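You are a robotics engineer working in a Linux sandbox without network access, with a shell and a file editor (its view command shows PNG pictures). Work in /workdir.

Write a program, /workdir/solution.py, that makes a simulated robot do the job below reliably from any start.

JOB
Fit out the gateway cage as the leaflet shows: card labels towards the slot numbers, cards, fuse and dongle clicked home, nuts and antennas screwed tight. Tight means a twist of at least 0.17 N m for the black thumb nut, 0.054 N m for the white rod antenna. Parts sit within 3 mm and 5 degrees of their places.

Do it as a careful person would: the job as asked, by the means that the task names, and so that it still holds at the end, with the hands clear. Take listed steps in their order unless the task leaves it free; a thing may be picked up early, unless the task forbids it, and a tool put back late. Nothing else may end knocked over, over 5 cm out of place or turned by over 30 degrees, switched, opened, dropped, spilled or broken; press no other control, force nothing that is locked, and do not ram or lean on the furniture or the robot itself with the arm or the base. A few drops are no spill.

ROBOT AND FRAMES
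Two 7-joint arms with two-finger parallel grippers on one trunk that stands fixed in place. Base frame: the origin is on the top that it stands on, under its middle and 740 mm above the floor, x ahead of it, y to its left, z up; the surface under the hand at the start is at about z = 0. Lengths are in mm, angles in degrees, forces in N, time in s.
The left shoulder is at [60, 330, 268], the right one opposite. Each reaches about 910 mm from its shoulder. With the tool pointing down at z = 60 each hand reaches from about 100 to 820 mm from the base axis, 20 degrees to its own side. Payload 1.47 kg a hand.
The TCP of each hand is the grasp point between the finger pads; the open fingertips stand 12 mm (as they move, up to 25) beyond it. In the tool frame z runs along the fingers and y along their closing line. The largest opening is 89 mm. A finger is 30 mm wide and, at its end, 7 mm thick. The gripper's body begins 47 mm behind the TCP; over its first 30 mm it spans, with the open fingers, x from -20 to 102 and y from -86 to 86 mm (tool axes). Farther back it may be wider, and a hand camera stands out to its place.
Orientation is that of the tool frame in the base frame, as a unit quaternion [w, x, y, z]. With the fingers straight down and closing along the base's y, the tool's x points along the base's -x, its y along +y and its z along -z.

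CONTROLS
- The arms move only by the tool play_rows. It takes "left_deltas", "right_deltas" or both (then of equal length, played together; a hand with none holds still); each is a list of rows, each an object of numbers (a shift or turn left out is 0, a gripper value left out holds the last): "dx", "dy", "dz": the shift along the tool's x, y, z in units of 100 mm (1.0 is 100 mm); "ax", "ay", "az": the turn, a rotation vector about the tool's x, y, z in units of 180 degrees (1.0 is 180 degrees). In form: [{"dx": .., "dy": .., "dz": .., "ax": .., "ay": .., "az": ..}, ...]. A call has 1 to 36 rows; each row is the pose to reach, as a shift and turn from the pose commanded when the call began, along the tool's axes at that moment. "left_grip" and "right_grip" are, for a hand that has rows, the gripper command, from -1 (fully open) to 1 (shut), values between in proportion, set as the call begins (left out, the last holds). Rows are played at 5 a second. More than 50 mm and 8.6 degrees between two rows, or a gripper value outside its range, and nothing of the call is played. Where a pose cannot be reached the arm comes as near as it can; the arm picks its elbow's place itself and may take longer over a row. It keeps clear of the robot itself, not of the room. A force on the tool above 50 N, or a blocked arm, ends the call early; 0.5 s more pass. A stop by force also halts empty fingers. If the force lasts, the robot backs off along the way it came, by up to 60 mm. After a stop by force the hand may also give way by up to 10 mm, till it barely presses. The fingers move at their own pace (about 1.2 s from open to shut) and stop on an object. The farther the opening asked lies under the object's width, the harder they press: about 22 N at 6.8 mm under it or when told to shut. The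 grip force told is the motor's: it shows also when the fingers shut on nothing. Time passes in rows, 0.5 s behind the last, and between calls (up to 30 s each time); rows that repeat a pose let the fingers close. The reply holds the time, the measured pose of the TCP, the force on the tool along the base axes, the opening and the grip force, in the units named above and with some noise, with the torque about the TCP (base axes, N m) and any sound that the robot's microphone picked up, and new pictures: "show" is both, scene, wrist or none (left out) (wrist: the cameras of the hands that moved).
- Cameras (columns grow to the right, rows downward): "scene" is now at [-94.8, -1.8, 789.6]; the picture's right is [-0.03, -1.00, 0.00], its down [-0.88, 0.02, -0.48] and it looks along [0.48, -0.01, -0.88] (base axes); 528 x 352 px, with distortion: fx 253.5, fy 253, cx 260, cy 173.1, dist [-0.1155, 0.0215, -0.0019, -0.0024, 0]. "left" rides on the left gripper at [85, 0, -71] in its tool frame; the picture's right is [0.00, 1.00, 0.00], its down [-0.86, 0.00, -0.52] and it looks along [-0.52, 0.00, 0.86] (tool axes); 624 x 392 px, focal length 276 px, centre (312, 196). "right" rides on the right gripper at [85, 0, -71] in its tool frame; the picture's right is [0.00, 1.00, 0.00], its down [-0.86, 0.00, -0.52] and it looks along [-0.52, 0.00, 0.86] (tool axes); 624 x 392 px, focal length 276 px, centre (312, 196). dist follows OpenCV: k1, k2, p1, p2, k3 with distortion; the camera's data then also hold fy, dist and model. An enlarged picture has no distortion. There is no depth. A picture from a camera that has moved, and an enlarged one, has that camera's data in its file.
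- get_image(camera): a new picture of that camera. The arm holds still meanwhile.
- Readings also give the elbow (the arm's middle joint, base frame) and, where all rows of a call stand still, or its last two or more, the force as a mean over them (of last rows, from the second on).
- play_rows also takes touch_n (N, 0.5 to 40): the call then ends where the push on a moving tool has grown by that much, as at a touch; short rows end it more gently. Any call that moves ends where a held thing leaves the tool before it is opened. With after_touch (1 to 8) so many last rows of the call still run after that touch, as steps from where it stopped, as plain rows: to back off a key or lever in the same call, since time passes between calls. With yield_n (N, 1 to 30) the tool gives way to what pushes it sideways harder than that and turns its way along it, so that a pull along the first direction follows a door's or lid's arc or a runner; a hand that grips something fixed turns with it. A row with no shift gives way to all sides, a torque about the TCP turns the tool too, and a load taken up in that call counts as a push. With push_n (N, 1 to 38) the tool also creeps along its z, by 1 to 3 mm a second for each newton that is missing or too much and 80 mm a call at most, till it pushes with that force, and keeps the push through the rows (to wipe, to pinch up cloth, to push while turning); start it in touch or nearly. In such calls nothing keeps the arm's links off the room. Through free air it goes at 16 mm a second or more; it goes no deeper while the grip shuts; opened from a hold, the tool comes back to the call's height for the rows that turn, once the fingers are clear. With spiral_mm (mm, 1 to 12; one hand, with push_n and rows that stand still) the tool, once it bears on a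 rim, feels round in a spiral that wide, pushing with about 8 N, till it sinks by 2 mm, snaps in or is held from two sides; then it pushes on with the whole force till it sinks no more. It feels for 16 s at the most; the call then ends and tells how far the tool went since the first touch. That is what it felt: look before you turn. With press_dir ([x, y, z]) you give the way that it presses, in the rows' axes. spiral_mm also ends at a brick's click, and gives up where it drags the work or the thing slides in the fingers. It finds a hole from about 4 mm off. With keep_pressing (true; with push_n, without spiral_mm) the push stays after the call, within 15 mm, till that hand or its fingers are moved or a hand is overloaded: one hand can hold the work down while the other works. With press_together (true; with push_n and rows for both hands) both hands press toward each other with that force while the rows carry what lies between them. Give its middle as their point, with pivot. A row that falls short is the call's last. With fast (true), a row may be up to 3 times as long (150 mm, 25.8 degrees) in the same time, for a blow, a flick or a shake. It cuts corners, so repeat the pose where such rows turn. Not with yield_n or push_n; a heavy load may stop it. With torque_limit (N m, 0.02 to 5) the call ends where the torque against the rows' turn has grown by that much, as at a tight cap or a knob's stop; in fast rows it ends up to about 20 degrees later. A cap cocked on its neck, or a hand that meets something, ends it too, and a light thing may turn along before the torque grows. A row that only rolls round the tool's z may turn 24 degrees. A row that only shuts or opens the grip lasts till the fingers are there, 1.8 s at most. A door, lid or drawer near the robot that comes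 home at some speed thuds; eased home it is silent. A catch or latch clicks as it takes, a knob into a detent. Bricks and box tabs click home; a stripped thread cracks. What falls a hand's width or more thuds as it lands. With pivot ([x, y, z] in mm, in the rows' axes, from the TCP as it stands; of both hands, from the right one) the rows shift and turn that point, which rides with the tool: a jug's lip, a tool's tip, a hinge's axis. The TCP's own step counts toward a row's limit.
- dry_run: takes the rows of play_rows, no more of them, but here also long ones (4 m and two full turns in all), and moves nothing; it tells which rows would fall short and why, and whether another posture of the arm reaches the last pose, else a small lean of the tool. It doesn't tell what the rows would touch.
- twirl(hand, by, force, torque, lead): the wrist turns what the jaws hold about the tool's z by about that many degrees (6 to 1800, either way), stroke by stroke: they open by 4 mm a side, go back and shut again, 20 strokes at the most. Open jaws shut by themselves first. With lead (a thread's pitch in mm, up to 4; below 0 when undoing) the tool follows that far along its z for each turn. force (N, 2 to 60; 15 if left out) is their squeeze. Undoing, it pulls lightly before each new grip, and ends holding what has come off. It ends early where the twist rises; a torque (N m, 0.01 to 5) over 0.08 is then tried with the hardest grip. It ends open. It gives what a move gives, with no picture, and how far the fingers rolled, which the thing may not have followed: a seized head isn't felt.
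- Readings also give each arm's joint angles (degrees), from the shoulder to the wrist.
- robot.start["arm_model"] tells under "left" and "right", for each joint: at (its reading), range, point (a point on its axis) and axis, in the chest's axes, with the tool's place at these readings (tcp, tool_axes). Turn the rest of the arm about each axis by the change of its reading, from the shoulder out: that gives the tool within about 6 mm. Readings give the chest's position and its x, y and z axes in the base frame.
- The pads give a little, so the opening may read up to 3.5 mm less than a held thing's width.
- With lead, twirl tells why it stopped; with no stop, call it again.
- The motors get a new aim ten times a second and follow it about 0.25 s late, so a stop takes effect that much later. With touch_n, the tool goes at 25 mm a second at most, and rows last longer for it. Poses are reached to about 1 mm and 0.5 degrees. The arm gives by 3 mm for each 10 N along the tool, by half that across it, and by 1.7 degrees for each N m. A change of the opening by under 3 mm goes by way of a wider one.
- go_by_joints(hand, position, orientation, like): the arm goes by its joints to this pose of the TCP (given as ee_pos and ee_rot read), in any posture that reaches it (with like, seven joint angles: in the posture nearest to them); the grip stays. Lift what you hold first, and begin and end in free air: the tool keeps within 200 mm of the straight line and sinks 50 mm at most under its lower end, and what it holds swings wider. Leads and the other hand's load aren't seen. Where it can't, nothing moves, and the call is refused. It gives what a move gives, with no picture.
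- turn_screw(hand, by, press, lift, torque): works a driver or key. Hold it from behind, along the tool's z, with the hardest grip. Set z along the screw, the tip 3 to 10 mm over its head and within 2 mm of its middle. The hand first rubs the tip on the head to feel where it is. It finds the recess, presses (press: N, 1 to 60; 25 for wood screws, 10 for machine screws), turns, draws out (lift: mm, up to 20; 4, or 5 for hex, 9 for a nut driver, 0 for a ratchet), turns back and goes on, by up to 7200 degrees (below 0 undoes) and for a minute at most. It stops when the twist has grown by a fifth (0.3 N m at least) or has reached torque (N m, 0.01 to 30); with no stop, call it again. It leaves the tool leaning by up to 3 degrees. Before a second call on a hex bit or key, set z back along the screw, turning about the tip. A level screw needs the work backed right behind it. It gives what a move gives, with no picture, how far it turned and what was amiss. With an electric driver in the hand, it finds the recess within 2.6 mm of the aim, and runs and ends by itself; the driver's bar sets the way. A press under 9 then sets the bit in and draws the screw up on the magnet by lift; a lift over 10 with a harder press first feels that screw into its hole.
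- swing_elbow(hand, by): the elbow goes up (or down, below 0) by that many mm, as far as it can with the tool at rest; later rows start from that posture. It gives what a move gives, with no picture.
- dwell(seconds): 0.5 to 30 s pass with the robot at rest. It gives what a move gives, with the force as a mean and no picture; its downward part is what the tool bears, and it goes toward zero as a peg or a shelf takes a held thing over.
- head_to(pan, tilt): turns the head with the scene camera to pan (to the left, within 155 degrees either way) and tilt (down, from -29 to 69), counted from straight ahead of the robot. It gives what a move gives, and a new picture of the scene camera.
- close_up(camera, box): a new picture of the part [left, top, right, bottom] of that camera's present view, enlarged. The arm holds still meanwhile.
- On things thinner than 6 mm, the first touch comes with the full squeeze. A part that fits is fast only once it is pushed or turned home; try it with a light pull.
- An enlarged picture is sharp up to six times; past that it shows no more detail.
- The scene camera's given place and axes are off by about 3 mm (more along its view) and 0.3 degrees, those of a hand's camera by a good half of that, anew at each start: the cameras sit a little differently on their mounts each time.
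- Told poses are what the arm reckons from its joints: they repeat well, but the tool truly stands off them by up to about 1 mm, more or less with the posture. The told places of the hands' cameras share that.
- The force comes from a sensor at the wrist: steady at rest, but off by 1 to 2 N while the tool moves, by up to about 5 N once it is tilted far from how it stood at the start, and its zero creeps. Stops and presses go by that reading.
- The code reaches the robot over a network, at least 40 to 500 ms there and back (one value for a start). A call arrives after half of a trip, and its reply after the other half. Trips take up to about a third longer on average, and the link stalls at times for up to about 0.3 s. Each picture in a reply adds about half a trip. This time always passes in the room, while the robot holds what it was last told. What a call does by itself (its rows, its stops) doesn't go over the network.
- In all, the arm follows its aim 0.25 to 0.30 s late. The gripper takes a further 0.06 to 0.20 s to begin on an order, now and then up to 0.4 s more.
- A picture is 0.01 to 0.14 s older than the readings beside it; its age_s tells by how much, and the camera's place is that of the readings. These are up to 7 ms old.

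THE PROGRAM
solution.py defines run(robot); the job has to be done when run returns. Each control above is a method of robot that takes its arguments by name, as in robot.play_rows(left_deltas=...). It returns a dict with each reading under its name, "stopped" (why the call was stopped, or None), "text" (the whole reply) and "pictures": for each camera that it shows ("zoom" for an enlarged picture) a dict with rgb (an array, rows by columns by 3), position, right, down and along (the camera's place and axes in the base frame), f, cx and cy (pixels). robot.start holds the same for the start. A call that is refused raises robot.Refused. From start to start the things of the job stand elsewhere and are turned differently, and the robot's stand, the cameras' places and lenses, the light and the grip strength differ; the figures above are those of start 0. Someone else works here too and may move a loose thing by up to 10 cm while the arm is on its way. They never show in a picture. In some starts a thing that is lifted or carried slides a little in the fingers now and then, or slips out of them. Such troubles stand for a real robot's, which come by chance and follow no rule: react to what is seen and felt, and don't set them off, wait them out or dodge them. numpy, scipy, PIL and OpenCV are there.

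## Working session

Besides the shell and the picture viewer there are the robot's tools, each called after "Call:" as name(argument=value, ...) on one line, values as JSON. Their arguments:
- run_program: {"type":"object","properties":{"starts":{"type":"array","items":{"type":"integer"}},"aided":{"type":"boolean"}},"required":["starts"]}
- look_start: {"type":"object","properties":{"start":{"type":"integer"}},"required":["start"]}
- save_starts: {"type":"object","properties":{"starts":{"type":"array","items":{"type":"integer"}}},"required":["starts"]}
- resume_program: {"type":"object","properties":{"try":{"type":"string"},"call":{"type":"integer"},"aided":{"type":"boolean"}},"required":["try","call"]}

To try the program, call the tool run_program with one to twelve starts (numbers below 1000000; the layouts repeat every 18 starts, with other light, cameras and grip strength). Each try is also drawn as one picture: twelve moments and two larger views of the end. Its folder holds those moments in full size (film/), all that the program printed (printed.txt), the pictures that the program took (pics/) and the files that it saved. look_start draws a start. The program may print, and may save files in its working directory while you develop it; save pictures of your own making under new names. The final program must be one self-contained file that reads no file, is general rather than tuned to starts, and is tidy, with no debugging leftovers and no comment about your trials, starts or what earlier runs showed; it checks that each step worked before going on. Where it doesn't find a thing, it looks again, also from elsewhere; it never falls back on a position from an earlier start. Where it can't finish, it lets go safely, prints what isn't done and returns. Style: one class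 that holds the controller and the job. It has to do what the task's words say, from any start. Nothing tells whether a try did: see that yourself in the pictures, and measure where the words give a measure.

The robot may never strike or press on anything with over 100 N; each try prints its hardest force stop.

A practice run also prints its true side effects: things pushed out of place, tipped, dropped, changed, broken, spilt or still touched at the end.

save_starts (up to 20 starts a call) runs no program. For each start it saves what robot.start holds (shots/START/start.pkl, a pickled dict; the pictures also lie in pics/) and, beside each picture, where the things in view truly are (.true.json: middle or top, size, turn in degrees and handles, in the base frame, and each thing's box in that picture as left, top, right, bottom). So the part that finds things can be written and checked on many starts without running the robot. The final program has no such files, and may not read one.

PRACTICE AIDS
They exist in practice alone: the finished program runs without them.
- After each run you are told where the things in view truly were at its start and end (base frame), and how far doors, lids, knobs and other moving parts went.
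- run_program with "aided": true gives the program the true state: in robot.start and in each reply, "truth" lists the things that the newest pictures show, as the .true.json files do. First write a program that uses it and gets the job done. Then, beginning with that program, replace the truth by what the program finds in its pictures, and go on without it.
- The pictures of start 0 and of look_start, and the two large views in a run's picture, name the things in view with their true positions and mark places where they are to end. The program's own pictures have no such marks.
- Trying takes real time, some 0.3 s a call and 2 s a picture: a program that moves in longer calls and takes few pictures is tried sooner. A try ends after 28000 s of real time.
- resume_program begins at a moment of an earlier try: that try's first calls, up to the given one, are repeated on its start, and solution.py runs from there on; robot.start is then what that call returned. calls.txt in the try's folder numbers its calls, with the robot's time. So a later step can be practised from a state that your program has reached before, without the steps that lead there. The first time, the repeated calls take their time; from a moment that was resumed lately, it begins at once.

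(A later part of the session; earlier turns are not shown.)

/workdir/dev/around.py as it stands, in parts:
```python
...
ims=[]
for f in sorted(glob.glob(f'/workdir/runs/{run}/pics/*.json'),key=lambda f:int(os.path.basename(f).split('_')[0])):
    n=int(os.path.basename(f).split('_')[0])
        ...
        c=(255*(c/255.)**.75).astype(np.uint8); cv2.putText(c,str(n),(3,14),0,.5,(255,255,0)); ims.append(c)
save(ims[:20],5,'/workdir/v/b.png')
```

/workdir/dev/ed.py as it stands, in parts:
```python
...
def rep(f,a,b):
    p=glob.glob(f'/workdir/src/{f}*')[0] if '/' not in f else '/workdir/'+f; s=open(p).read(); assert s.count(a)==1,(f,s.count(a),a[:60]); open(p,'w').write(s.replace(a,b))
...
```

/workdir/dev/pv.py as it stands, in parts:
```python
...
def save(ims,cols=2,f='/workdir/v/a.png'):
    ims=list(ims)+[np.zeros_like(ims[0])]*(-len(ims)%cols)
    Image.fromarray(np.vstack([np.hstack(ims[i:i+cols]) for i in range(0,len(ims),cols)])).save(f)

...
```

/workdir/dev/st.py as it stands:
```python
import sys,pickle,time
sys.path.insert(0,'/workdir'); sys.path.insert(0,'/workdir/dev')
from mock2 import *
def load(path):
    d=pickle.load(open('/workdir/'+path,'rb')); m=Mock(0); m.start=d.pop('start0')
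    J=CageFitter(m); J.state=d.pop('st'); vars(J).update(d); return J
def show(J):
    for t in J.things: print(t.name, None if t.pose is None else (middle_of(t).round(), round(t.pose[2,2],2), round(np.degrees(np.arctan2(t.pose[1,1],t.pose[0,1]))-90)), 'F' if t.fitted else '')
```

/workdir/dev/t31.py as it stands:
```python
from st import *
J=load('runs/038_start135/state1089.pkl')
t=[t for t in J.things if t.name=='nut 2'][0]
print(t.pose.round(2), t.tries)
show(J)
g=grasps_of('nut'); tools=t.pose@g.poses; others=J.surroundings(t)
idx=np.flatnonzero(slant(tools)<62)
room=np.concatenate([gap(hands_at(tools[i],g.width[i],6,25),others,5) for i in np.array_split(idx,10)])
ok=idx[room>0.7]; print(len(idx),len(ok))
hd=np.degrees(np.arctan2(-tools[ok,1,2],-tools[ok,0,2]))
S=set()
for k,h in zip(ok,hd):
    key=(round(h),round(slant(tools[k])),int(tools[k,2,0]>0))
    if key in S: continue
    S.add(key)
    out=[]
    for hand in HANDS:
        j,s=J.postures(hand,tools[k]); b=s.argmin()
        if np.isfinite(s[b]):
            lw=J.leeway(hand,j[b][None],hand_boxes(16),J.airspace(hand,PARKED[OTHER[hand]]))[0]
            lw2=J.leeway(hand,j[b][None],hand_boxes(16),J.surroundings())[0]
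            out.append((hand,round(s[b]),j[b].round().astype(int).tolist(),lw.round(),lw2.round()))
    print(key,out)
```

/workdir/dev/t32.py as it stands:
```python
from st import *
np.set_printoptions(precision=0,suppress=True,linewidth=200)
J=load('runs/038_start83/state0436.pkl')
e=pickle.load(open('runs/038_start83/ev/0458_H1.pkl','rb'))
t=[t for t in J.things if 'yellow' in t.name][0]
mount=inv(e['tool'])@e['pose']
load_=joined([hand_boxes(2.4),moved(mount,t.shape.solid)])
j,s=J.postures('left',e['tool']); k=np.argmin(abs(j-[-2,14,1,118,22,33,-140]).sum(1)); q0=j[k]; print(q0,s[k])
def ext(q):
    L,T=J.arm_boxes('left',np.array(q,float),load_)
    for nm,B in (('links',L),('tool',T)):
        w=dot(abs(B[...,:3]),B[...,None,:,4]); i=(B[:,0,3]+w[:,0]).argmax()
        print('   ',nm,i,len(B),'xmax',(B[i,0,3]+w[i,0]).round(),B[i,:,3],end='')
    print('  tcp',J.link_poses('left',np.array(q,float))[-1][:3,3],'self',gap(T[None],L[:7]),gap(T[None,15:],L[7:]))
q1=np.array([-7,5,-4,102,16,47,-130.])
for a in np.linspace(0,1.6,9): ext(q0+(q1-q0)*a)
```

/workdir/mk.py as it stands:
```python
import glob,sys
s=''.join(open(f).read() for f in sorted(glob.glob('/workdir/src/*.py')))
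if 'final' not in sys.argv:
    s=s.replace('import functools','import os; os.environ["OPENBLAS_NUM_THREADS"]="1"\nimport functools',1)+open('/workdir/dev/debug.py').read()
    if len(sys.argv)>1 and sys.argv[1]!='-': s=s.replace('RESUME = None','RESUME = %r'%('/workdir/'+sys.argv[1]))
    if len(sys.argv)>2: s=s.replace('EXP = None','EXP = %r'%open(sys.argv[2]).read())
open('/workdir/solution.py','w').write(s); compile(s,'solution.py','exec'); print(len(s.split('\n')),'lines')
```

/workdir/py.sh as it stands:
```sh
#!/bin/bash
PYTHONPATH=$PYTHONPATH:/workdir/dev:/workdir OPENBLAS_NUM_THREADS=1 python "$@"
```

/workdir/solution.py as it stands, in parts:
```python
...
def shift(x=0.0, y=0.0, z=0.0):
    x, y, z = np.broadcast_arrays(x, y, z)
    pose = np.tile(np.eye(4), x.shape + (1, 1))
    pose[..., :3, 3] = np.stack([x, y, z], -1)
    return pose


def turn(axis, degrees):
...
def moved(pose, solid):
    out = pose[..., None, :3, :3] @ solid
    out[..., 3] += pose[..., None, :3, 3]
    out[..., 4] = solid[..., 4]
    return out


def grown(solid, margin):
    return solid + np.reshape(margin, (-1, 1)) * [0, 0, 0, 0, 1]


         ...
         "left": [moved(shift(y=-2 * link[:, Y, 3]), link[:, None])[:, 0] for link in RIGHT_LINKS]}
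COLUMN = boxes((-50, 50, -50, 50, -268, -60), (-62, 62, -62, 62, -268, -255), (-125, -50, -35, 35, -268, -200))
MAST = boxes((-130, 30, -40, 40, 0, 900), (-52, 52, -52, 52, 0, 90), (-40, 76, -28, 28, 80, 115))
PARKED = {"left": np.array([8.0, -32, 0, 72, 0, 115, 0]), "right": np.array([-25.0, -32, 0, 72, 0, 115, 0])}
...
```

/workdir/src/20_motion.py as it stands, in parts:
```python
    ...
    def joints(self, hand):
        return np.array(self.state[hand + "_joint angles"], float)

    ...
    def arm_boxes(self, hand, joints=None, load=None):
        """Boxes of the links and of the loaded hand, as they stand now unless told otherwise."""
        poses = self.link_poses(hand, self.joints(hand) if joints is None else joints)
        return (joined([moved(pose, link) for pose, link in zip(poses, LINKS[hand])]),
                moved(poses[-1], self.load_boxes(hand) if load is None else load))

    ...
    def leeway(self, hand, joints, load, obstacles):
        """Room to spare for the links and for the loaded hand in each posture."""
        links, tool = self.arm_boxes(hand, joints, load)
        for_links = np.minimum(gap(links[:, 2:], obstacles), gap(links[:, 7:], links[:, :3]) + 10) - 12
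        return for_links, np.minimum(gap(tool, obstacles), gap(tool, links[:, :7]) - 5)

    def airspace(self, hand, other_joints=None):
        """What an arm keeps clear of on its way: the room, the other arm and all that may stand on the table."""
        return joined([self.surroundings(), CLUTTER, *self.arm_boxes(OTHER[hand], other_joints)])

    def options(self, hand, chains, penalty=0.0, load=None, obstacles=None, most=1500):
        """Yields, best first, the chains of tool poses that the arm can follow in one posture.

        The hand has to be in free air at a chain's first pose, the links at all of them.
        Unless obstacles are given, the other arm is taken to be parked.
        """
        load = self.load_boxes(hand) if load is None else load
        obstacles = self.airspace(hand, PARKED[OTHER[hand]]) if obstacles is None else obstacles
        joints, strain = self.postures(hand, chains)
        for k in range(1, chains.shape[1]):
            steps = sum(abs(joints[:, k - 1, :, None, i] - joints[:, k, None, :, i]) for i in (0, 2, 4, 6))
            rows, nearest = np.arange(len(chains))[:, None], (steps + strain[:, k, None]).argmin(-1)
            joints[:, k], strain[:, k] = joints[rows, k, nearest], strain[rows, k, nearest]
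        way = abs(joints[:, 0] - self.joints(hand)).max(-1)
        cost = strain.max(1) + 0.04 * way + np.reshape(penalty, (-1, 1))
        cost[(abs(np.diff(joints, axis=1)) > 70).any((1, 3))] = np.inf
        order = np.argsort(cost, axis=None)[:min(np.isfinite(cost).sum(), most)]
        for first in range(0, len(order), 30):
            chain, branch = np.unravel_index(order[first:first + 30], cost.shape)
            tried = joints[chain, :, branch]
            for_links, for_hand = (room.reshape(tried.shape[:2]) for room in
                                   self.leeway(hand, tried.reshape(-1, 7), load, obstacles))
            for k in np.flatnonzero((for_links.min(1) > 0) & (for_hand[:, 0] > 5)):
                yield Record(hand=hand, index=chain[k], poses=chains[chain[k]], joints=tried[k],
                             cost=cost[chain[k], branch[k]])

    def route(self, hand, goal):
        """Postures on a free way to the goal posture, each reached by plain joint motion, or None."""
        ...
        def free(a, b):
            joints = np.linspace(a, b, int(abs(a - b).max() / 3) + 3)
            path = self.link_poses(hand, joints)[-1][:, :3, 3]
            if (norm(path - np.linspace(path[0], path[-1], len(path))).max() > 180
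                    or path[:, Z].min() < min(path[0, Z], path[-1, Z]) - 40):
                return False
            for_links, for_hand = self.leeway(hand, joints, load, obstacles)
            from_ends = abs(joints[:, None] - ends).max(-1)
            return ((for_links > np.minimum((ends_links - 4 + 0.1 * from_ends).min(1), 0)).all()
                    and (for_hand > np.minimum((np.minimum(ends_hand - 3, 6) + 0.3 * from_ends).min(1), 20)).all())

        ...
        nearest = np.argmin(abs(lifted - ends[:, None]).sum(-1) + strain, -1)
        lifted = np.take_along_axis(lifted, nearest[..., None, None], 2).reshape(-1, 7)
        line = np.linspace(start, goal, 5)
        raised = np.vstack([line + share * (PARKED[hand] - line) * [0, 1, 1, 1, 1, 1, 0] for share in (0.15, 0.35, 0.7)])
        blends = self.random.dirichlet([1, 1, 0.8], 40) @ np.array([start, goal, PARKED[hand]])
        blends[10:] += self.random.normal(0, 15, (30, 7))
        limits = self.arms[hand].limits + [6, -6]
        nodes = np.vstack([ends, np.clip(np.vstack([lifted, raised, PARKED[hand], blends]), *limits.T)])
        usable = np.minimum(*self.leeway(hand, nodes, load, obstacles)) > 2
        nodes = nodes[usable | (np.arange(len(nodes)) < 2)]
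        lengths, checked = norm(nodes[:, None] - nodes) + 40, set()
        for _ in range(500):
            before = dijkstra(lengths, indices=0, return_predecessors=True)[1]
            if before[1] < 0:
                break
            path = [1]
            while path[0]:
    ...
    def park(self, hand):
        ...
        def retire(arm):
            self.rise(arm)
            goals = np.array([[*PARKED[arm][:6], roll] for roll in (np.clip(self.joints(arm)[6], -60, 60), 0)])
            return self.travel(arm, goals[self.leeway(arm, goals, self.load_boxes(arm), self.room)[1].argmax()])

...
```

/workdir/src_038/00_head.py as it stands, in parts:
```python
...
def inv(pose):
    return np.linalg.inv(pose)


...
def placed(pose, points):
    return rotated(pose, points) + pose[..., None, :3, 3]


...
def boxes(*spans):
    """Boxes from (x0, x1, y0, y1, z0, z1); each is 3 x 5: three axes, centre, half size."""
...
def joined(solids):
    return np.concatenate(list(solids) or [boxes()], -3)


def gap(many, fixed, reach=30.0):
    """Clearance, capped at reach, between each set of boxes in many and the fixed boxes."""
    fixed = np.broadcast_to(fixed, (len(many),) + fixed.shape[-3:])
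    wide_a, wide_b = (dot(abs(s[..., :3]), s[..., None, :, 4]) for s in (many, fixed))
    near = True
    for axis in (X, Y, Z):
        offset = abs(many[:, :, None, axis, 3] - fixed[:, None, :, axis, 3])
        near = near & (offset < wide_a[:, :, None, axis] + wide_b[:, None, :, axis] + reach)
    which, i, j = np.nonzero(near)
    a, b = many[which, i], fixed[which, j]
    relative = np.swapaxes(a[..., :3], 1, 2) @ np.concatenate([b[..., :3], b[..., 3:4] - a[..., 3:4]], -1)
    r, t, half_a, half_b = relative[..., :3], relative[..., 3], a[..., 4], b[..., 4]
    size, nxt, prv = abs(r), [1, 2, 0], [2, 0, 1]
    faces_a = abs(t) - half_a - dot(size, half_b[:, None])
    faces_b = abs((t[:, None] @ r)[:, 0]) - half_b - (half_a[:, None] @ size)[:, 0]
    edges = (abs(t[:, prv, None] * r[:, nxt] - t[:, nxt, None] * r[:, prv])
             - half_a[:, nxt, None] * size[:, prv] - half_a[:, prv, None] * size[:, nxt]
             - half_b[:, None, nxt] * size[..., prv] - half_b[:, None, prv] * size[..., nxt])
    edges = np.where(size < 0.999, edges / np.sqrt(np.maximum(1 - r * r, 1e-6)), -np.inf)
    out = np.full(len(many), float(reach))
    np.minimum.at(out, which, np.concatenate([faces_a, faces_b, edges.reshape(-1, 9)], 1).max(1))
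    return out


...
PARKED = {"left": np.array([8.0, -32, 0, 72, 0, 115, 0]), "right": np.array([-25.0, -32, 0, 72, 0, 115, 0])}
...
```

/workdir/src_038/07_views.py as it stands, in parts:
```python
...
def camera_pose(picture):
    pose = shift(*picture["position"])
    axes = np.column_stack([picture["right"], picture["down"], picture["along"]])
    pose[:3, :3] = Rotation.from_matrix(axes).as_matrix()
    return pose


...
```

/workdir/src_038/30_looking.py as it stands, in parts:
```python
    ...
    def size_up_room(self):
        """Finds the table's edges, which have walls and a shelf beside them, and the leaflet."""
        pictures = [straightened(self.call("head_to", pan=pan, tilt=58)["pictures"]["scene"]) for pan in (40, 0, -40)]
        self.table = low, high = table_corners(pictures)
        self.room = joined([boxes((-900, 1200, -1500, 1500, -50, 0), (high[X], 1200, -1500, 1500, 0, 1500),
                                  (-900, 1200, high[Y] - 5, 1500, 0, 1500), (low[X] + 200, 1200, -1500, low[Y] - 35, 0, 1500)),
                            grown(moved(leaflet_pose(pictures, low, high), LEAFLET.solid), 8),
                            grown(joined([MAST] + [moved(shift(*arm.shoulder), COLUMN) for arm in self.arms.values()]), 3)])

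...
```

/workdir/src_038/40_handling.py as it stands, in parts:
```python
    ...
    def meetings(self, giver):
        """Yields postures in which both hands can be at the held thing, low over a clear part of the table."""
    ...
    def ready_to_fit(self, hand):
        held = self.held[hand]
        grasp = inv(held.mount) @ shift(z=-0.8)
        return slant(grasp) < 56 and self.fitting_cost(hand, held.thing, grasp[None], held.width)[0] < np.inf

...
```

```bash
cd /workdir; cat >> dev/t32.py <<'E'
print('---')
put(J,'left',q0); put(J,'right',PARKED['right']); J.held['left']=Record(thing=t,mount=mount,width=2.4); J.state['left_gripper_width']=2.4
print(J.ready_to_fit('left'))
for a,b,g in itertools.islice(J.meetings('left'),0,1,5):
    print(a.joints[0]); 
    r=J.route('left',a.joints[0]); print(r)
    for x in np.linspace(q0,r[0],8): print(x,end=''); ext(x)
E
./py.sh dev/t32.py | sed -n '/---/,$p'; grep -E "^4[345][0-9] .*go_b r" runs/038_start83/log.txt | cut -c1-120
```

```text
---
False
[ 53.  23.   0.  97.  29.  55. -88.]
[array([   1.,  -30.,   -4.,  100.,   12.,   45., -116.]), array([ 53.,  23.,   0.,  97.,  29.,  55., -88.])]
[  -1.   14.    0.  114.   21.   36. -138.]    links 9 10 xmax 644.0 [589. 344. 343.]    tool 10 21 xmax 685.0 [624. 321. 238.]  tcp [644. 308. 179.] self [30.] [30.]
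[  -0.    7.   -1.  112.   20.   37. -135.]    links 9 10 xmax 636.0 [583. 345. 413.]    tool 9 21 xmax 690.0 [666. 302. 325.]  tcp [656. 311. 257.] self [30.] [30.]
[  -0.    1.   -1.  110.   18.   38. -132.]    links 9 10 xmax 619.0 [566. 346. 483.]    tool 9 21 xmax 686.0 [660. 305. 405.]  tcp [657. 314. 336.] self [30.] [30.]
[   0.   -5.   -2.  108.   17.   40. -129.]    links 9 10 xmax 591.0 [540. 348. 551.]    tool 15 21 xmax 678.0 [649. 266. 383.]  tcp [648. 317. 416.] self [30.] [30.]
[   0.  -11.   -2.  106.   16.   41. -126.]    links 9 10 xmax 554.0 [505. 350. 615.]    tool 15 21 xmax 661.0 [634. 269. 462.]  tcp [629. 321. 493.] self [30.] [30.]
[   1.  -18.   -3.  104.   15.   42. -123.]    links 9 10 xmax 507.0 [461. 352. 674.]    tool 15 21 xmax 634.0 [609. 273. 539.]  tcp [599. 325. 568.] self [30.] [30.]
[   1.  -24.   -3.  102.   14.   43. -119.]    links 9 10 xmax 453.0 [409. 355. 728.]    tool 15 21 xmax 596.0 [574. 278. 613.]  tcp [559. 330. 639.] self [30.] [30.]
[   1.  -30.   -4.  100.   12.   45. -116.]    links 9 10 xmax 392.0 [350. 359. 775.]    tool 15 21 xmax 549.0 [529. 283. 682.]  tcp [509. 336. 704.] self [30.] [30.]
437 679  . go_b r [  43.  -10.    2.  125.    0.   61. -105.] {} @ [365.3 -17.2 252.3] F [ 0.2 -0.2  0.8] w 38.1 0.1 Tz 
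438 681  . go_b r [-23. -32.  -0.  72.  -1. 115. -59.] {} @ [ 261.6 -423.9  665.1] F [-0.2 -0.2  0.3] w 38.1 0.0 Tz 0.02
```

```bash
cd /workdir; cat >> dev/t32.py <<'E'
print('+++')
print(J.leeway('left',q0[None],load_,J.airspace('left')))
L,T=J.arm_boxes('left',q0,load_)
A=J.airspace('left')
print([(i,round(gap(T[None],A[i:i+1])[0],1)) for i in range(len(A)) if gap(T[None],A[i:i+1])[0]<25])
E
./py.sh dev/t32.py | sed -n '/+++/,$p'; ls runs/033*/pics | head -30; ls data | head -50
```

```text
+++
(array([18.]), array([-5.]))
[(1, np.float64(10.7)), (4, np.float64(-1.3)), (5, np.float64(-4.8)), (82, np.float64(14.1))]
000_left.json
000_left.png
000_right.json
000_right.png
000_scene.json
000_scene.png
0.pkl
1.pkl
10.pkl
11.pkl
12.pkl
13.pkl
14.pkl
15.pkl
16.pkl
17.pkl
2.pkl
3.pkl
4.pkl
5.pkl
6.pkl
7.pkl
8.pkl
9.pkl
col.npy
cor.pkl
gbj.pkl
gt0.pkl
gt1.pkl
gt10.pkl
gt11.pkl
gt12.pkl
gt13.pkl
gt14.pkl
gt15.pkl
gt16.pkl
gt17.pkl
gt2.pkl
gt3.pkl
gt4.pkl
gt5.pkl
gt6.pkl
gt7.pkl
gt8.pkl
gt9.pkl
room.pkl
truth.pkl
```

```bash
cd /workdir
cat dev/ed.py; grep -n "leeway(" src/*.py; cat > dev/e1.py <<'E'
from ed import *
rep('00','''def gap(many, fixed, reach=30.0):
    """Clearance, capped at reach, between each set of boxes in many and the fixed boxes."""''','''def gaps(many, fixed, reach=30.0):
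    """Clearance, capped at reach, between each set of boxes in many and each of the fixed boxes."""''')
rep('00','''    out = np.full(len(many), float(reach))
    np.minimum.at(out, which, np.concatenate([faces_a, faces_b, edges.reshape(-1, 9)], 1).max(1))
    return out
''','''    out = np.full(fixed.shape[:2], float(reach))
    np.minimum.at(out, (which, j), np.concatenate([faces_a, faces_b, edges.reshape(-1, 9)], 1).max(1))
    return out


def gap(many, fixed, reach=30.0):
    return gaps(many, fixed, reach).min(1, initial=reach)
''')
rep('20','''        """Room to spare for the links and for the loaded hand in each posture."""
        links, tool = self.arm_boxes(hand, joints, load)
        for_links = np.minimum(gap(links[:, 2:], obstacles), gap(links[:, 7:], links[:, :3]) + 10) - 12
        return for_links, np.minimum(gap(tool, obstacles), gap(tool, links[:, :7]) - 5)
''','''        """Room to spare for the links and for the loaded hand: in each posture, from each obstacle and the arm itself."""
        links, tool = self.arm_boxes(hand, joints, load)
        return np.array([np.column_stack([gaps(links[:, 2:], obstacles), gap(links[:, 7:], links[:, :3]) + 10]) - 12,
                         np.column_stack([gaps(tool, obstacles), gap(tool, links[:, :7]) - 5])])
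''')
rep('20','''            for_links, for_hand = (room.reshape(tried.shape[:2]) for room in
                                   self.leeway(hand, tried.reshape(-1, 7), load, obstacles))
''','''            for_links, for_hand = self.leeway(hand, tried.reshape(-1, 7), load, obstacles).min(-1).reshape(2, len(tried), -1)
''')
rep('20','''            from_ends = abs(joints[:, None] - ends).max(-1)
''','''            from_ends = abs(joints[:, None] - ends).max(-1, keepdims=True)
''')
rep('20','''        usable = np.minimum(*self.leeway(hand, nodes, load, obstacles)) > 2''','''        usable = self.leeway(hand, nodes, load, obstacles).min((0, 2)) > 2''')
rep('20','''self.room)[1].argmax()])''','''self.room)[1].min(1).argmax()])''')
rep('30','''        self.room = joined([boxes((-900, 1200, -1500, 1500, -50, 0), (high[X], 1200, -1500, 1500, 0, 1500),
                                  (-900, 1200, high[Y] - 5, 1500, 0, 1500), (low[X] + 200, 1200, -1500, low[Y] - 35, 0, 1500)),
''','''        self.room = joined([boxes((-900, 1200, -1500, 1500, -50, 0), (-900, 1200, high[Y] - 5, 1500, 0, 1500),
                                  (high[X], 1200, -1500, 1500, 0, 1500), (high[X] - 15, 1200, -1500, 1500, 400, 1500),
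                                  (low[X] + 200, 1200, -1500, low[Y] - 35, 0, 1500)),
''')
rep('30','''"""Finds the table's edges, which have walls and a shelf beside them, and the leaflet."""''','''"""Finds the table's edges, which have walls, a pinboard and a shelf beside them, and the leaflet."""''')
E
./py.sh dev/e1.py; python mk.py; time ./py.sh dev/mock2.py 0 1 2 3 4 5 6 7 8 2>&1 | cut -c1-260
```

```text
import glob
def rep(f,a,b):
    p=glob.glob(f'/workdir/src/{f}*')[0] if '/' not in f else '/workdir/'+f; s=open(p).read(); assert s.count(a)==1,(f,s.count(a),a[:60]); open(p,'w').write(s.replace(a,b))
def fn(f,name,new):
    """replace a whole def"""
    import re
    p=glob.glob(f'/workdir/src/{f}*')[0]; s=open(p).read()
    m=re.search(r'^( *)def %s\(.*?(?=\n\n+\1[^ \n]|\n\n\n|\Z)'%name,s,re.S|re.M); assert m,name
    open(p,'w').write(s[:m.start()]+new.strip('\n')+(s[m.end():] or '\n'))
src/20_motion.py:131:    def leeway(self, hand, joints, load, obstacles):
src/20_motion.py:162:                                   self.leeway(hand, tried.reshape(-1, 7), load, obstacles))
src/20_motion.py:171:        ends_links, ends_hand = self.leeway(hand, ends, load, obstacles)
src/20_motion.py:179:            for_links, for_hand = self.leeway(hand, joints, load, obstacles)
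src/20_motion.py:195:        usable = np.minimum(*self.leeway(hand, nodes, load, obstacles)) > 2
src/20_motion.py:245:            return self.travel(arm, goals[self.leeway(arm, goals, self.load_boxes(arm), self.room)[1].argmax()])
2080 lines
0 fan:r22 fil:r26 gre:l77>13 red:r21 bla:r43 yel:l21 ora:l17 blu:r72>8 gre:l25 loc:r36 nut:l26Tr18 nut:r45Tl18 fus:r14 don:l34/15 ant:l14Tr15 ant:l15Tl14 t27
1 fan:r17 fil:r23 gre:l102>10 red:r75>18 bla:r83>11 yel:l86>14 ora:l18 blu:l17 gre:r95>9 loc:r54 nut:l24Tl19 nut:l25Tl16 fus:r127>8 don:r36/15 ant:r77Tl15 ant:r67Tl15 t25
2 fan:r54/15 fil:r65/15 gre:r110>13 red:r78>15 bla:r83>8 yel:l142>32 ora:l99>18 blu:l18 gre:l24 loc:r46 nut:l19Tl16 nut:l24Tl18 fus:l24/15 don:r45/15 ant:l65/15Tl22 ant:r71Tl15 t23
3 fan:r25 fil:r26 gre:r35/15 red:r80>13 bla:r70>10 yel:r101>12 ora:l15 blu:l20 gre:r88>13 loc:l65 nut:l21Tl17 nut:l48Tl19 fus:r30/15 don:r37/15 ant:l65/15Tl13 t18
4 fan:r20 fil:r23 gre:r92>17 red:l20 bla:r72>8 yel:r136>8 ora:r89>12 blu:r106>9 gre:l21 loc:r62 nut:r19Tl18 nut:r59Tl18 fus:r15 don:r29/15 ant:r75Tl15 ant:r65Tl15 t22
5 fan:r33/15 fil:r24 gre:r80>17 red:l19 bla:r120f>14 yel:r85>14 ora:l15 blu:r77>12 gre:r77>10 loc:r54 nut:r21Tl18 nut:l23Tl16 fus:r17 don:r36/15 ant:l65/15Tl13 t19
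6 fan:l36/15 fil:r34 gre:r55/15 red:r78>67 bla:r162f>78 yel:l27 ora:r86>23 blu:l18 gre:r78>12 loc:l71 nut:r37Tl18 nut:l24Tl18 fus:r25 don:r44/15 ant:l68/15Tl17 ant:r86/15Tr51 t22
7 fan:r18 fil:r27 gre:r91>12 red:!!NOPICK0 [208. 281.  17.] bla:r83>14 yel:l90>7 ora:l21 blu:r18 gre:r75>13 loc:r32 nut:l76/15Tr19 nut:r27Tl18 fus:l37/15 don:l15 ant:l13Tl13 ant:l14Tl13 t20
8 fan:r32/15 fil:r39/15 gre:l98>10 red:l22 bla:r114>10 yel:r124/45 ora:r18 blu:r16 gre:l88>15 loc:r30 nut:r74Tl18 nut:l20Tr18 fus:r99>8 don:l33/15 ant:l74>19Tl15 t22
real	3m18.206s
user	3m15.568s
sys	0m2.548s
```

```bash
cd /workdir; cat src/05_shapes.py | head -95; cat dev/evl.py
```

```text
# ---------------------------------------------------------------- models of the things

# Ranges of hue, saturation and brightness.
PALETTE = {"red": (-14, 13, 0.33, 1, 25, 300), "orange": (15, 34, 0.4, 1, 45, 300), "brown": (14, 34, 0.22, 1, 30, 215),
           "yellow": (39, 62, 0.45, 1, 50, 300), "gold": (26, 72, 0.27, 1, 50, 300),
           "olive": (28, 64, 0.11, 0.75, 20, 185), "green": (100, 158, 0.18, 1, 15, 300),
           "blue": (205.5, 228, 0.38, 1, 30, 300), "purple": (248, 290, 0.22, 1, 25, 300),
           "black": (-30, 330, 0, 1, 0, 55), "white": (-30, 330, 0, 0.14, 168, 400),
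           "metal": (-30, 330, 0, 0.14, 145, 400), "grey": (-30, 330, 0, 0.14, 40, 175)}
COLOURS = list(PALETTE)
BLACK, WHITE, METAL, GREY = (COLOURS.index(name) for name in ("black", "white", "metal", "grey"))
IN_A_ROD = ((0.7, 0.7, 1), (0.93, 0.36, 1), (0.36, 0.93, 1))


def block(colour, x, y, z, rounded=0.0, solid=True):
    """A box; a single number stands for a span as far to both sides."""
    spans = np.array([(-s, s) if np.isscalar(s) else sorted(s) for s in (x, y, z)], float)
    return Record(colour=colour, spans=spans, rounded=rounded, solid=solid, rod=False)


def rod(colour, radius, z, x=0.0, y=0.0, solid=True):
    """A cylinder along z."""
    spans = np.array([(x - radius, x + radius), (y - radius, y + radius), z], float)
    return Record(colour=colour, spans=spans, rounded=0.0, solid=solid, rod=True)


def spread(half, step):
    count = int(2 * half / step + 0.41)
    return half * (2 * np.arange(count) + 1 - count) / max(count, 1)


def piece_edges(piece, step):
    """Points along a piece's edges: place, direction, both face normals, radius of rounding."""
    centre, half, axes = piece.spans.mean(1), np.diff(piece.spans)[:, 0] / 2, np.eye(3)
    if piece.rod:
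        for angle in spread(np.pi, min(step / round(half[X] + 0.21), 0.8)):
            radial = np.array([np.cos(angle), np.sin(angle), 0])
            for end in (axes[Z], -axes[Z])[:1 + (half[Z] > 1.2)]:
                yield centre + half[X] * radial + half[Z] * end, np.cross(end, radial), end, radial, 0.0
        for along, sign in itertools.product(spread(half[Z], step), (-1, 1)):
            yield centre + along * axes[Z], sign * axes[Z], np.zeros(3), np.zeros(3), half[X]
        return
    half = half - piece.rounded
    for k, first, second in itertools.product((X, Y, Z), (-1, 1), (-1, 1)):
        a, b = first * axes[(k + 1) % 3], second * axes[(k + 2) % 3]
        for along in spread(half[k], step):
            yield centre + (a + b) * half + along * axes[k], np.cross(a, b), a, b, piece.rounded


def piece_faces(piece, step):
    """Points on a piece's faces with their normals."""
    centre, half, axes = piece.spans.mean(1), np.diff(piece.spans)[:, 0] / 2, np.eye(3)
    for k, sign in itertools.product((X, Y, Z), (-1, 1)):
        i, j = (k + 1) % 3, (k + 2) % 3
        for a, b in itertools.product(*[spread(h, min(step, max(2 * h, 3))) for h in half[[i, j]]]):
            point, normal = sign * half[k] * axes[k] + a * axes[i] + b * axes[j], sign * axes[k]
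            if piece.rod and k != Z:
                normal = unit(point * [1, 1, 0])
                point = half[X] * normal + point * axes[Z]
            if not (piece.rod and k == Z and np.hypot(a, b) > 0.9 * half[X]):
                yield centre + point, normal


def model(step, *pieces):
    """Edge points, face points and boxes of a thing; pieces with no colour are only in the way."""
    seen = [piece for piece in pieces if piece.colour]
    edges = [(*edge, COLOURS.index(piece.colour)) for piece in seen for edge in piece_edges(piece, step)]
    faces = [(*face, COLOURS.index(piece.colour)) for piece in seen for face in piece_faces(piece, 2 * step)]
    bodies = [piece for piece in pieces if piece.solid]
    solid = boxes(*[piece.spans for piece in bodies])
    opaque = np.array([np.column_stack([box[:, :4], box[:, 4] * share - 0.3 - 0.35 * piece.rounded])
                       for box, piece in zip(solid, bodies)
                       for share in (IN_A_ROD[:1 + 2 * (box[X, 4] > 5)] if piece.rod else [1])])
    low, high = (solid[..., 3] - solid[..., 4]).min(0), (solid[..., 3] + solid[..., 4]).max(0)
    return Record(edges=Record(**dict(zip(("point", "along", "face_a", "face_b", "radius", "colour"),
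                                          map(np.array, zip(*edges))))),
                  faces=Record(**dict(zip(("point", "normal", "colour"), map(np.array, zip(*faces))))),
                  solid=solid, opaque=opaque, centre=(low + high) / 2, radius=norm(high - low) / 2)


def combined(shape, part, pose):
    """A model with another one fixed to it."""
    def merged(mine, theirs):
        return Record(**{key: np.concatenate([getattr(mine, key), values if values.ndim == 1 else
                                              placed(pose, values) if key == "point" else rotated(pose, values)])
                         for key, values in vars(theirs).items()})

    return Record(edges=merged(shape.edges, part.edges), faces=merged(shape.faces, part.faces),
                  solid=joined([shape.solid, moved(pose, part.solid)]),
                  opaque=joined([shape.opaque, moved(pose, part.opaque)]), centre=shape.centre, radius=shape.radius)
import sys; sys.path.insert(0,'/workdir/dev')
from pv import *
import glob
def loadev(f,anyc=None):
    e=pickle.load(open(f,'rb')); V=[]
    for d in e['views']:
        rgb=cv2.imdecode(d['png'],1); v=make_view(dict(rgb=rgb,f=d['f'],cx=d['cx'],cy=d['cy']),d['pose'],d['gains'],d['blockers']); v.rgb=rgb; v.gains=d['gains']; V.append(v)
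    e['V']=V; return Record(**e)
def evs(run): return sorted(glob.glob(f'/workdir/runs/{run}/ev/*.pkl'),key=os.path.getmtime)
```

```bash
cd /workdir; cat > dev/t33.py <<'E'
from evl import *
run='038_start135'; P=np.array([30,10,60.]); R=130
ims=[]
def wire(im,proj,pts,col):
    u=proj(np.array(pts,float)); cv2.polylines(im,[np.round(u*16).astype(np.int32)],False,col,1,cv2.LINE_AA,4)
for f in sorted(glob.glob(f'/workdir/runs/{run}/pics/*.json'),key=lambda f:int(os.path.basename(f).split('_')[0])):
    n=int(os.path.basename(f).split('_')[0])
    if 'true' in f or n<760: continue
    p=json.load(open(f)); C=camera_pose(p); l=placed(inv(C),P[None])[0]
    if l[2]<30 or l[2]>420: continue
    uv=np.array([p['cx'],p['cy']])+p['f']*l[:2]/l[2]; im=np.array(Image.open(f[:-4]+'png').convert('RGB'))
    if (uv>60).all() and (uv<np.array(im.shape[1::-1])-60).all():
        s=250/(R*p['f']/l[2]); c=cv2.warpAffine(im,np.array([[s,0,250-s*uv[0]],[0,s,250-s*uv[1]]]),(500,500),flags=cv2.INTER_CUBIC)
        c=(255*(c/255.)**.75).astype(np.uint8); cv2.putText(c,str(n)+str(C[:3,3].round()),(3,14),0,.5,(255,255,0))
        def proj(Q):
            q=placed(inv(C),Q); return 250+s*(np.array([p['cx'],p['cy']])+p['f']*q[:,:2]/q[:,2:]-uv)
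        a=np.linspace(0,6.283,40)
        for z in (0,90): wire(c,proj,np.c_[52*np.cos(a),52*np.sin(a),z+0*a],(255,0,0))
        for z in (80,115): wire(c,proj,[(-40,-28,z),(76,-28,z),(76,28,z),(-40,28,z)],(0,255,0) if z>90 else (255,255,0))
        ims.append(c)
print(len(ims)); save(ims[::max(1,len(ims)//6)][:6],3,'/workdir/v/b.png')
E
./py.sh dev/t33.py
```

```text
17
```

View /workdir/v/b.png

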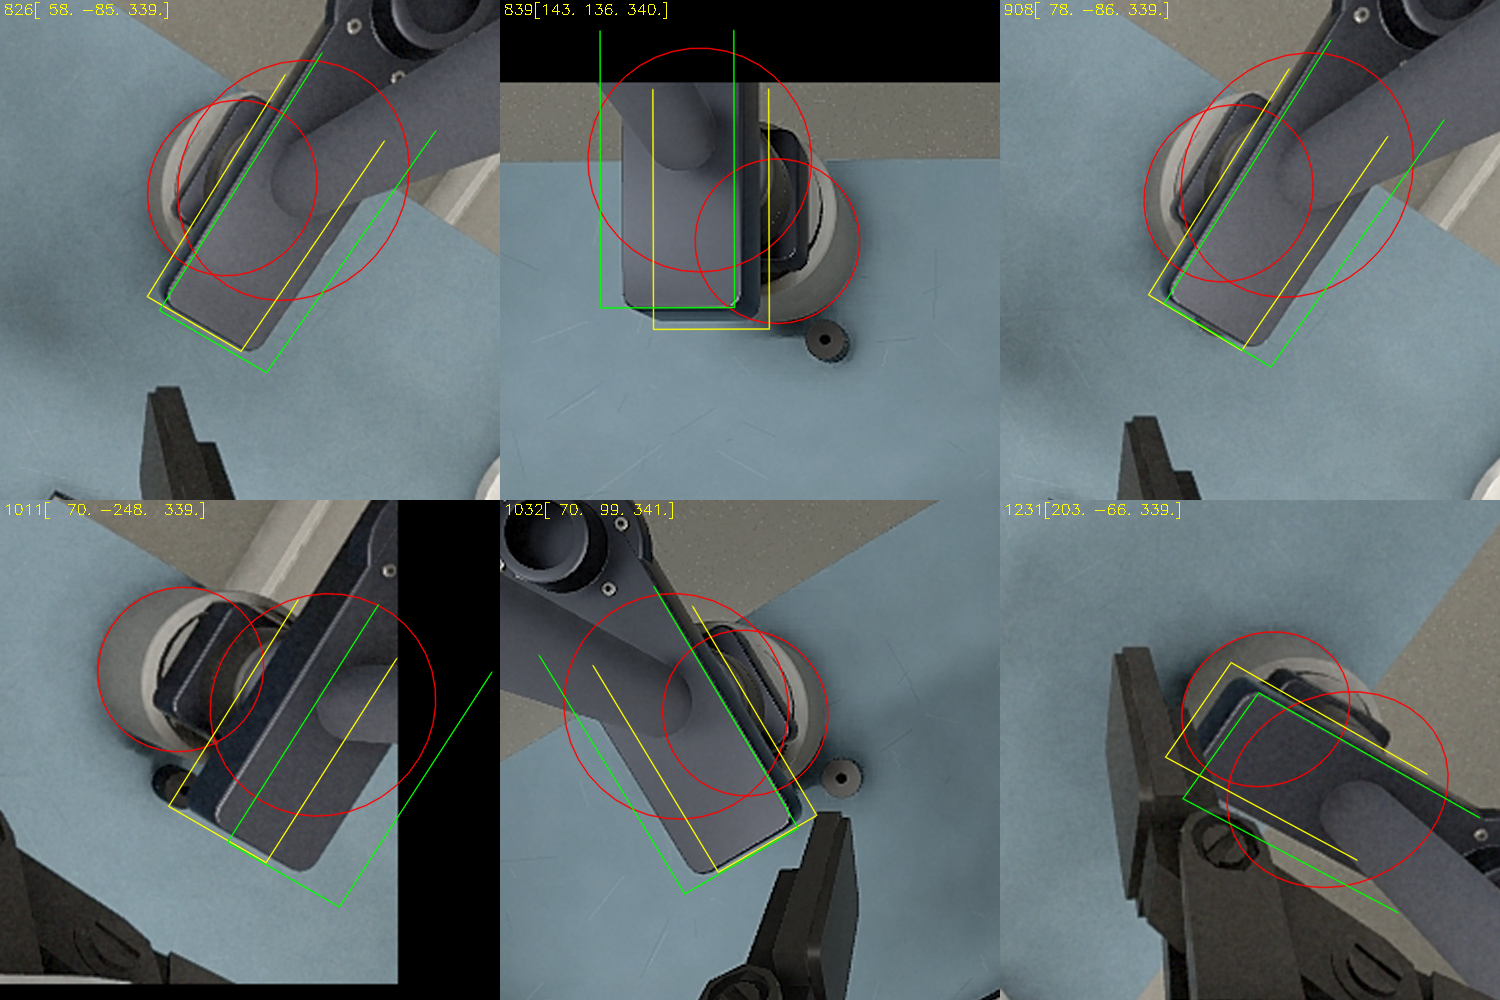

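```bash
cd /workdir; cat > dev/e1.py <<'E'
from ed import *
rep('00','''COLUMN = boxes((-50, 50, -50, 50, -268, -60), (-62, 62, -62, 62, -268, -255), (-125, -50, -35, 35, -268, -200))
MAST = boxes((-130, 30, -40, 40, 0, 900), (-52, 52, -52, 52, 0, 90), (-40, 76, -28, 28, 80, 115))''',
'''COLUMN = joined([pillar(50, -268, -60), pillar(62, -268, -255), boxes((-125, -40, -35, 35, -268, -200))])
MAST = joined([pillar(52, 0, 85), boxes((-130, 30, -40, 40, 0, 900), (-40, 75, -26, 26, 82, 108))])''')
rep('00','''def gaps(many,''','''def pillar(radius, low, high):
    """Boxes that together enclose a cylinder about the z axis."""
    return joined(moved(turn(Z, [0, 45, 90, 135]), boxes((-radius, radius, -0.41 * radius, 0.41 * radius, low, high))))


def gaps(many,''')
E
./py.sh dev/e1.py; python mk.py; cat >> dev/st.py <<'E'
def newroom(J):
    low,high=J.table; n=4 if len(J.room)==15 else 5
    J.room=joined([boxes((-900, 1200, -1500, 1500, -50, 0), (-900, 1200, high[Y] - 5, 1500, 0, 1500),
                                  (high[X], 1200, -1500, 1500, 0, 1500), (high[X] - 15, 1200, -1500, 1500, 400, 1500),
                                  (low[X] + 200, 1200, -1500, low[Y] - 35, 0, 1500)),J.room[n:n+2],grown(joined([MAST] + [moved(shift(*arm.shoulder), COLUMN) for arm in J.arms.values()]), 3)])
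E
sed -i 's/^show(J)/newroom(J)/' dev/t31.py; sed -i 's/OTHER\[hand\]\]))\[0\]/OTHER[hand]]))[0].min()/; s/J.surroundings())\[0\]/J.surroundings())[0].min()/' dev/t31.py;  ./py.sh dev/t31.py | sed 's/np.float64//g'
cat > dev/t34.py <<'E'
from evl import *
import solution
run=sys.argv[1]; sh=np.array([60,330*int(sys.argv[2]),268.]); P=sh*[1,1,0]+[0,0,40]; R=150
ims=[]
def wire(im,proj,pts,col):
    u=proj(np.array(pts,float)); cv2.polylines(im,[np.round(u*16).astype(np.int32)],False,col,1,cv2.LINE_AA,4)
for f in sorted(glob.glob(f'/workdir/runs/{run}/pics/*.json'),key=lambda f:int(os.path.basename(f).split('_')[0])):
    n=int(os.path.basename(f).split('_')[0])
    if 'true' in f: continue
    p=json.load(open(f)); C=camera_pose(p); l=placed(inv(C),P[None])[0]
    if l[2]<30 or l[2]>420: continue
    uv=np.array([p['cx'],p['cy']])+p['f']*l[:2]/l[2]; im=np.array(Image.open(f[:-4]+'png').convert('RGB'))
    if (uv>60).all() and (uv<np.array(im.shape[1::-1])-60).all():
        s=250/(R*p['f']/l[2]); c=cv2.warpAffine(im,np.array([[s,0,250-s*uv[0]],[0,s,250-s*uv[1]]]),(500,500),flags=cv2.INTER_CUBIC)
        c=(255*(c/255.)**.75).astype(np.uint8); cv2.putText(c,str(n)+str(C[:3,3].round()),(3,14),0,.5,(255,255,0))
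        def proj(Q):
            q=placed(inv(C),Q+sh*[1,1,0]); return 250+s*(np.array([p['cx'],p['cy']])+p['f']*q[:,:2]/q[:,2:]-uv)
        a=np.linspace(0,6.283,40)
        for z,r in ((0,62),(13,62),(70,50),(140,50)): wire(c,proj,np.c_[r*np.cos(a),r*np.sin(a),z+0*a],(255,0,0))
        ims.append(c)
print(len(ims)); save(ims[::max(1,len(ims)//6)][:6],3,'/workdir/v/b.png')
E
./py.sh dev/t34.py 038_start135 -1
```

```text
2085 lines
[[ 0.9 -0.4  0.  65.2]
 [ 0.4  0.9 -0.  34.9]
 [-0.   0.   1.  -0.6]
 [ 0.   0.   0.   1. ]] 2
9480 16
(22, 31, 0) [('left', 15, [33, 24, 20, 141, -138, -33, -144], (14.0), (18.0)), ('right', 1, [75, 16, 0, 134, 31, 54, 29], (15.0), (18.0))]
(22, 46, 1) [('left', 10, [62, 35, -20, 142, -112, -58, 0], (-28.0), (18.0)), ('right', 5, [55, 27, 15, 124, 28, 66, -153], (-20.0), (18.0))]
(22, 61, 1) [('left', 13, [58, 50, -20, 136, -109, -73, -9], (-95.0), (-14.0)), ('right', 6, [51, 38, 15, 113, 29, 80, -155], (-61.0), (18.0))]
(36, 31, 0) [('left', 23, [28, 18, 20, 153, -118, -28, -155], (16.0), (18.0)), ('right', 0, [77, 19, 0, 128, 23, 58, 23], (16.0), (18.0))]
(37, 46, 1) [('left', 16, [15, 32, 20, 153, -112, -35, 2], (-28.0), (18.0)), ('right', 7, [59, 31, 15, 116, 19, 73, -156], (-19.0), (18.0))]
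(37, 61, 1) [('left', 12, [6, 49, 20, 146, -119, -41, -4], (-92.0), (-5.0)), ('right', 7, [56, 43, 15, 103, 20, 88, -157], (-60.0), (18.0))]
(52, 60, 1) [('left', 29, [56, 50, -20, 162, -79, -80, -29], (-109.0), (-13.0)), ('right', 9, [46, 53, 35, 95, 0, 94, -149], (-61.0), (18.0))]
17
```

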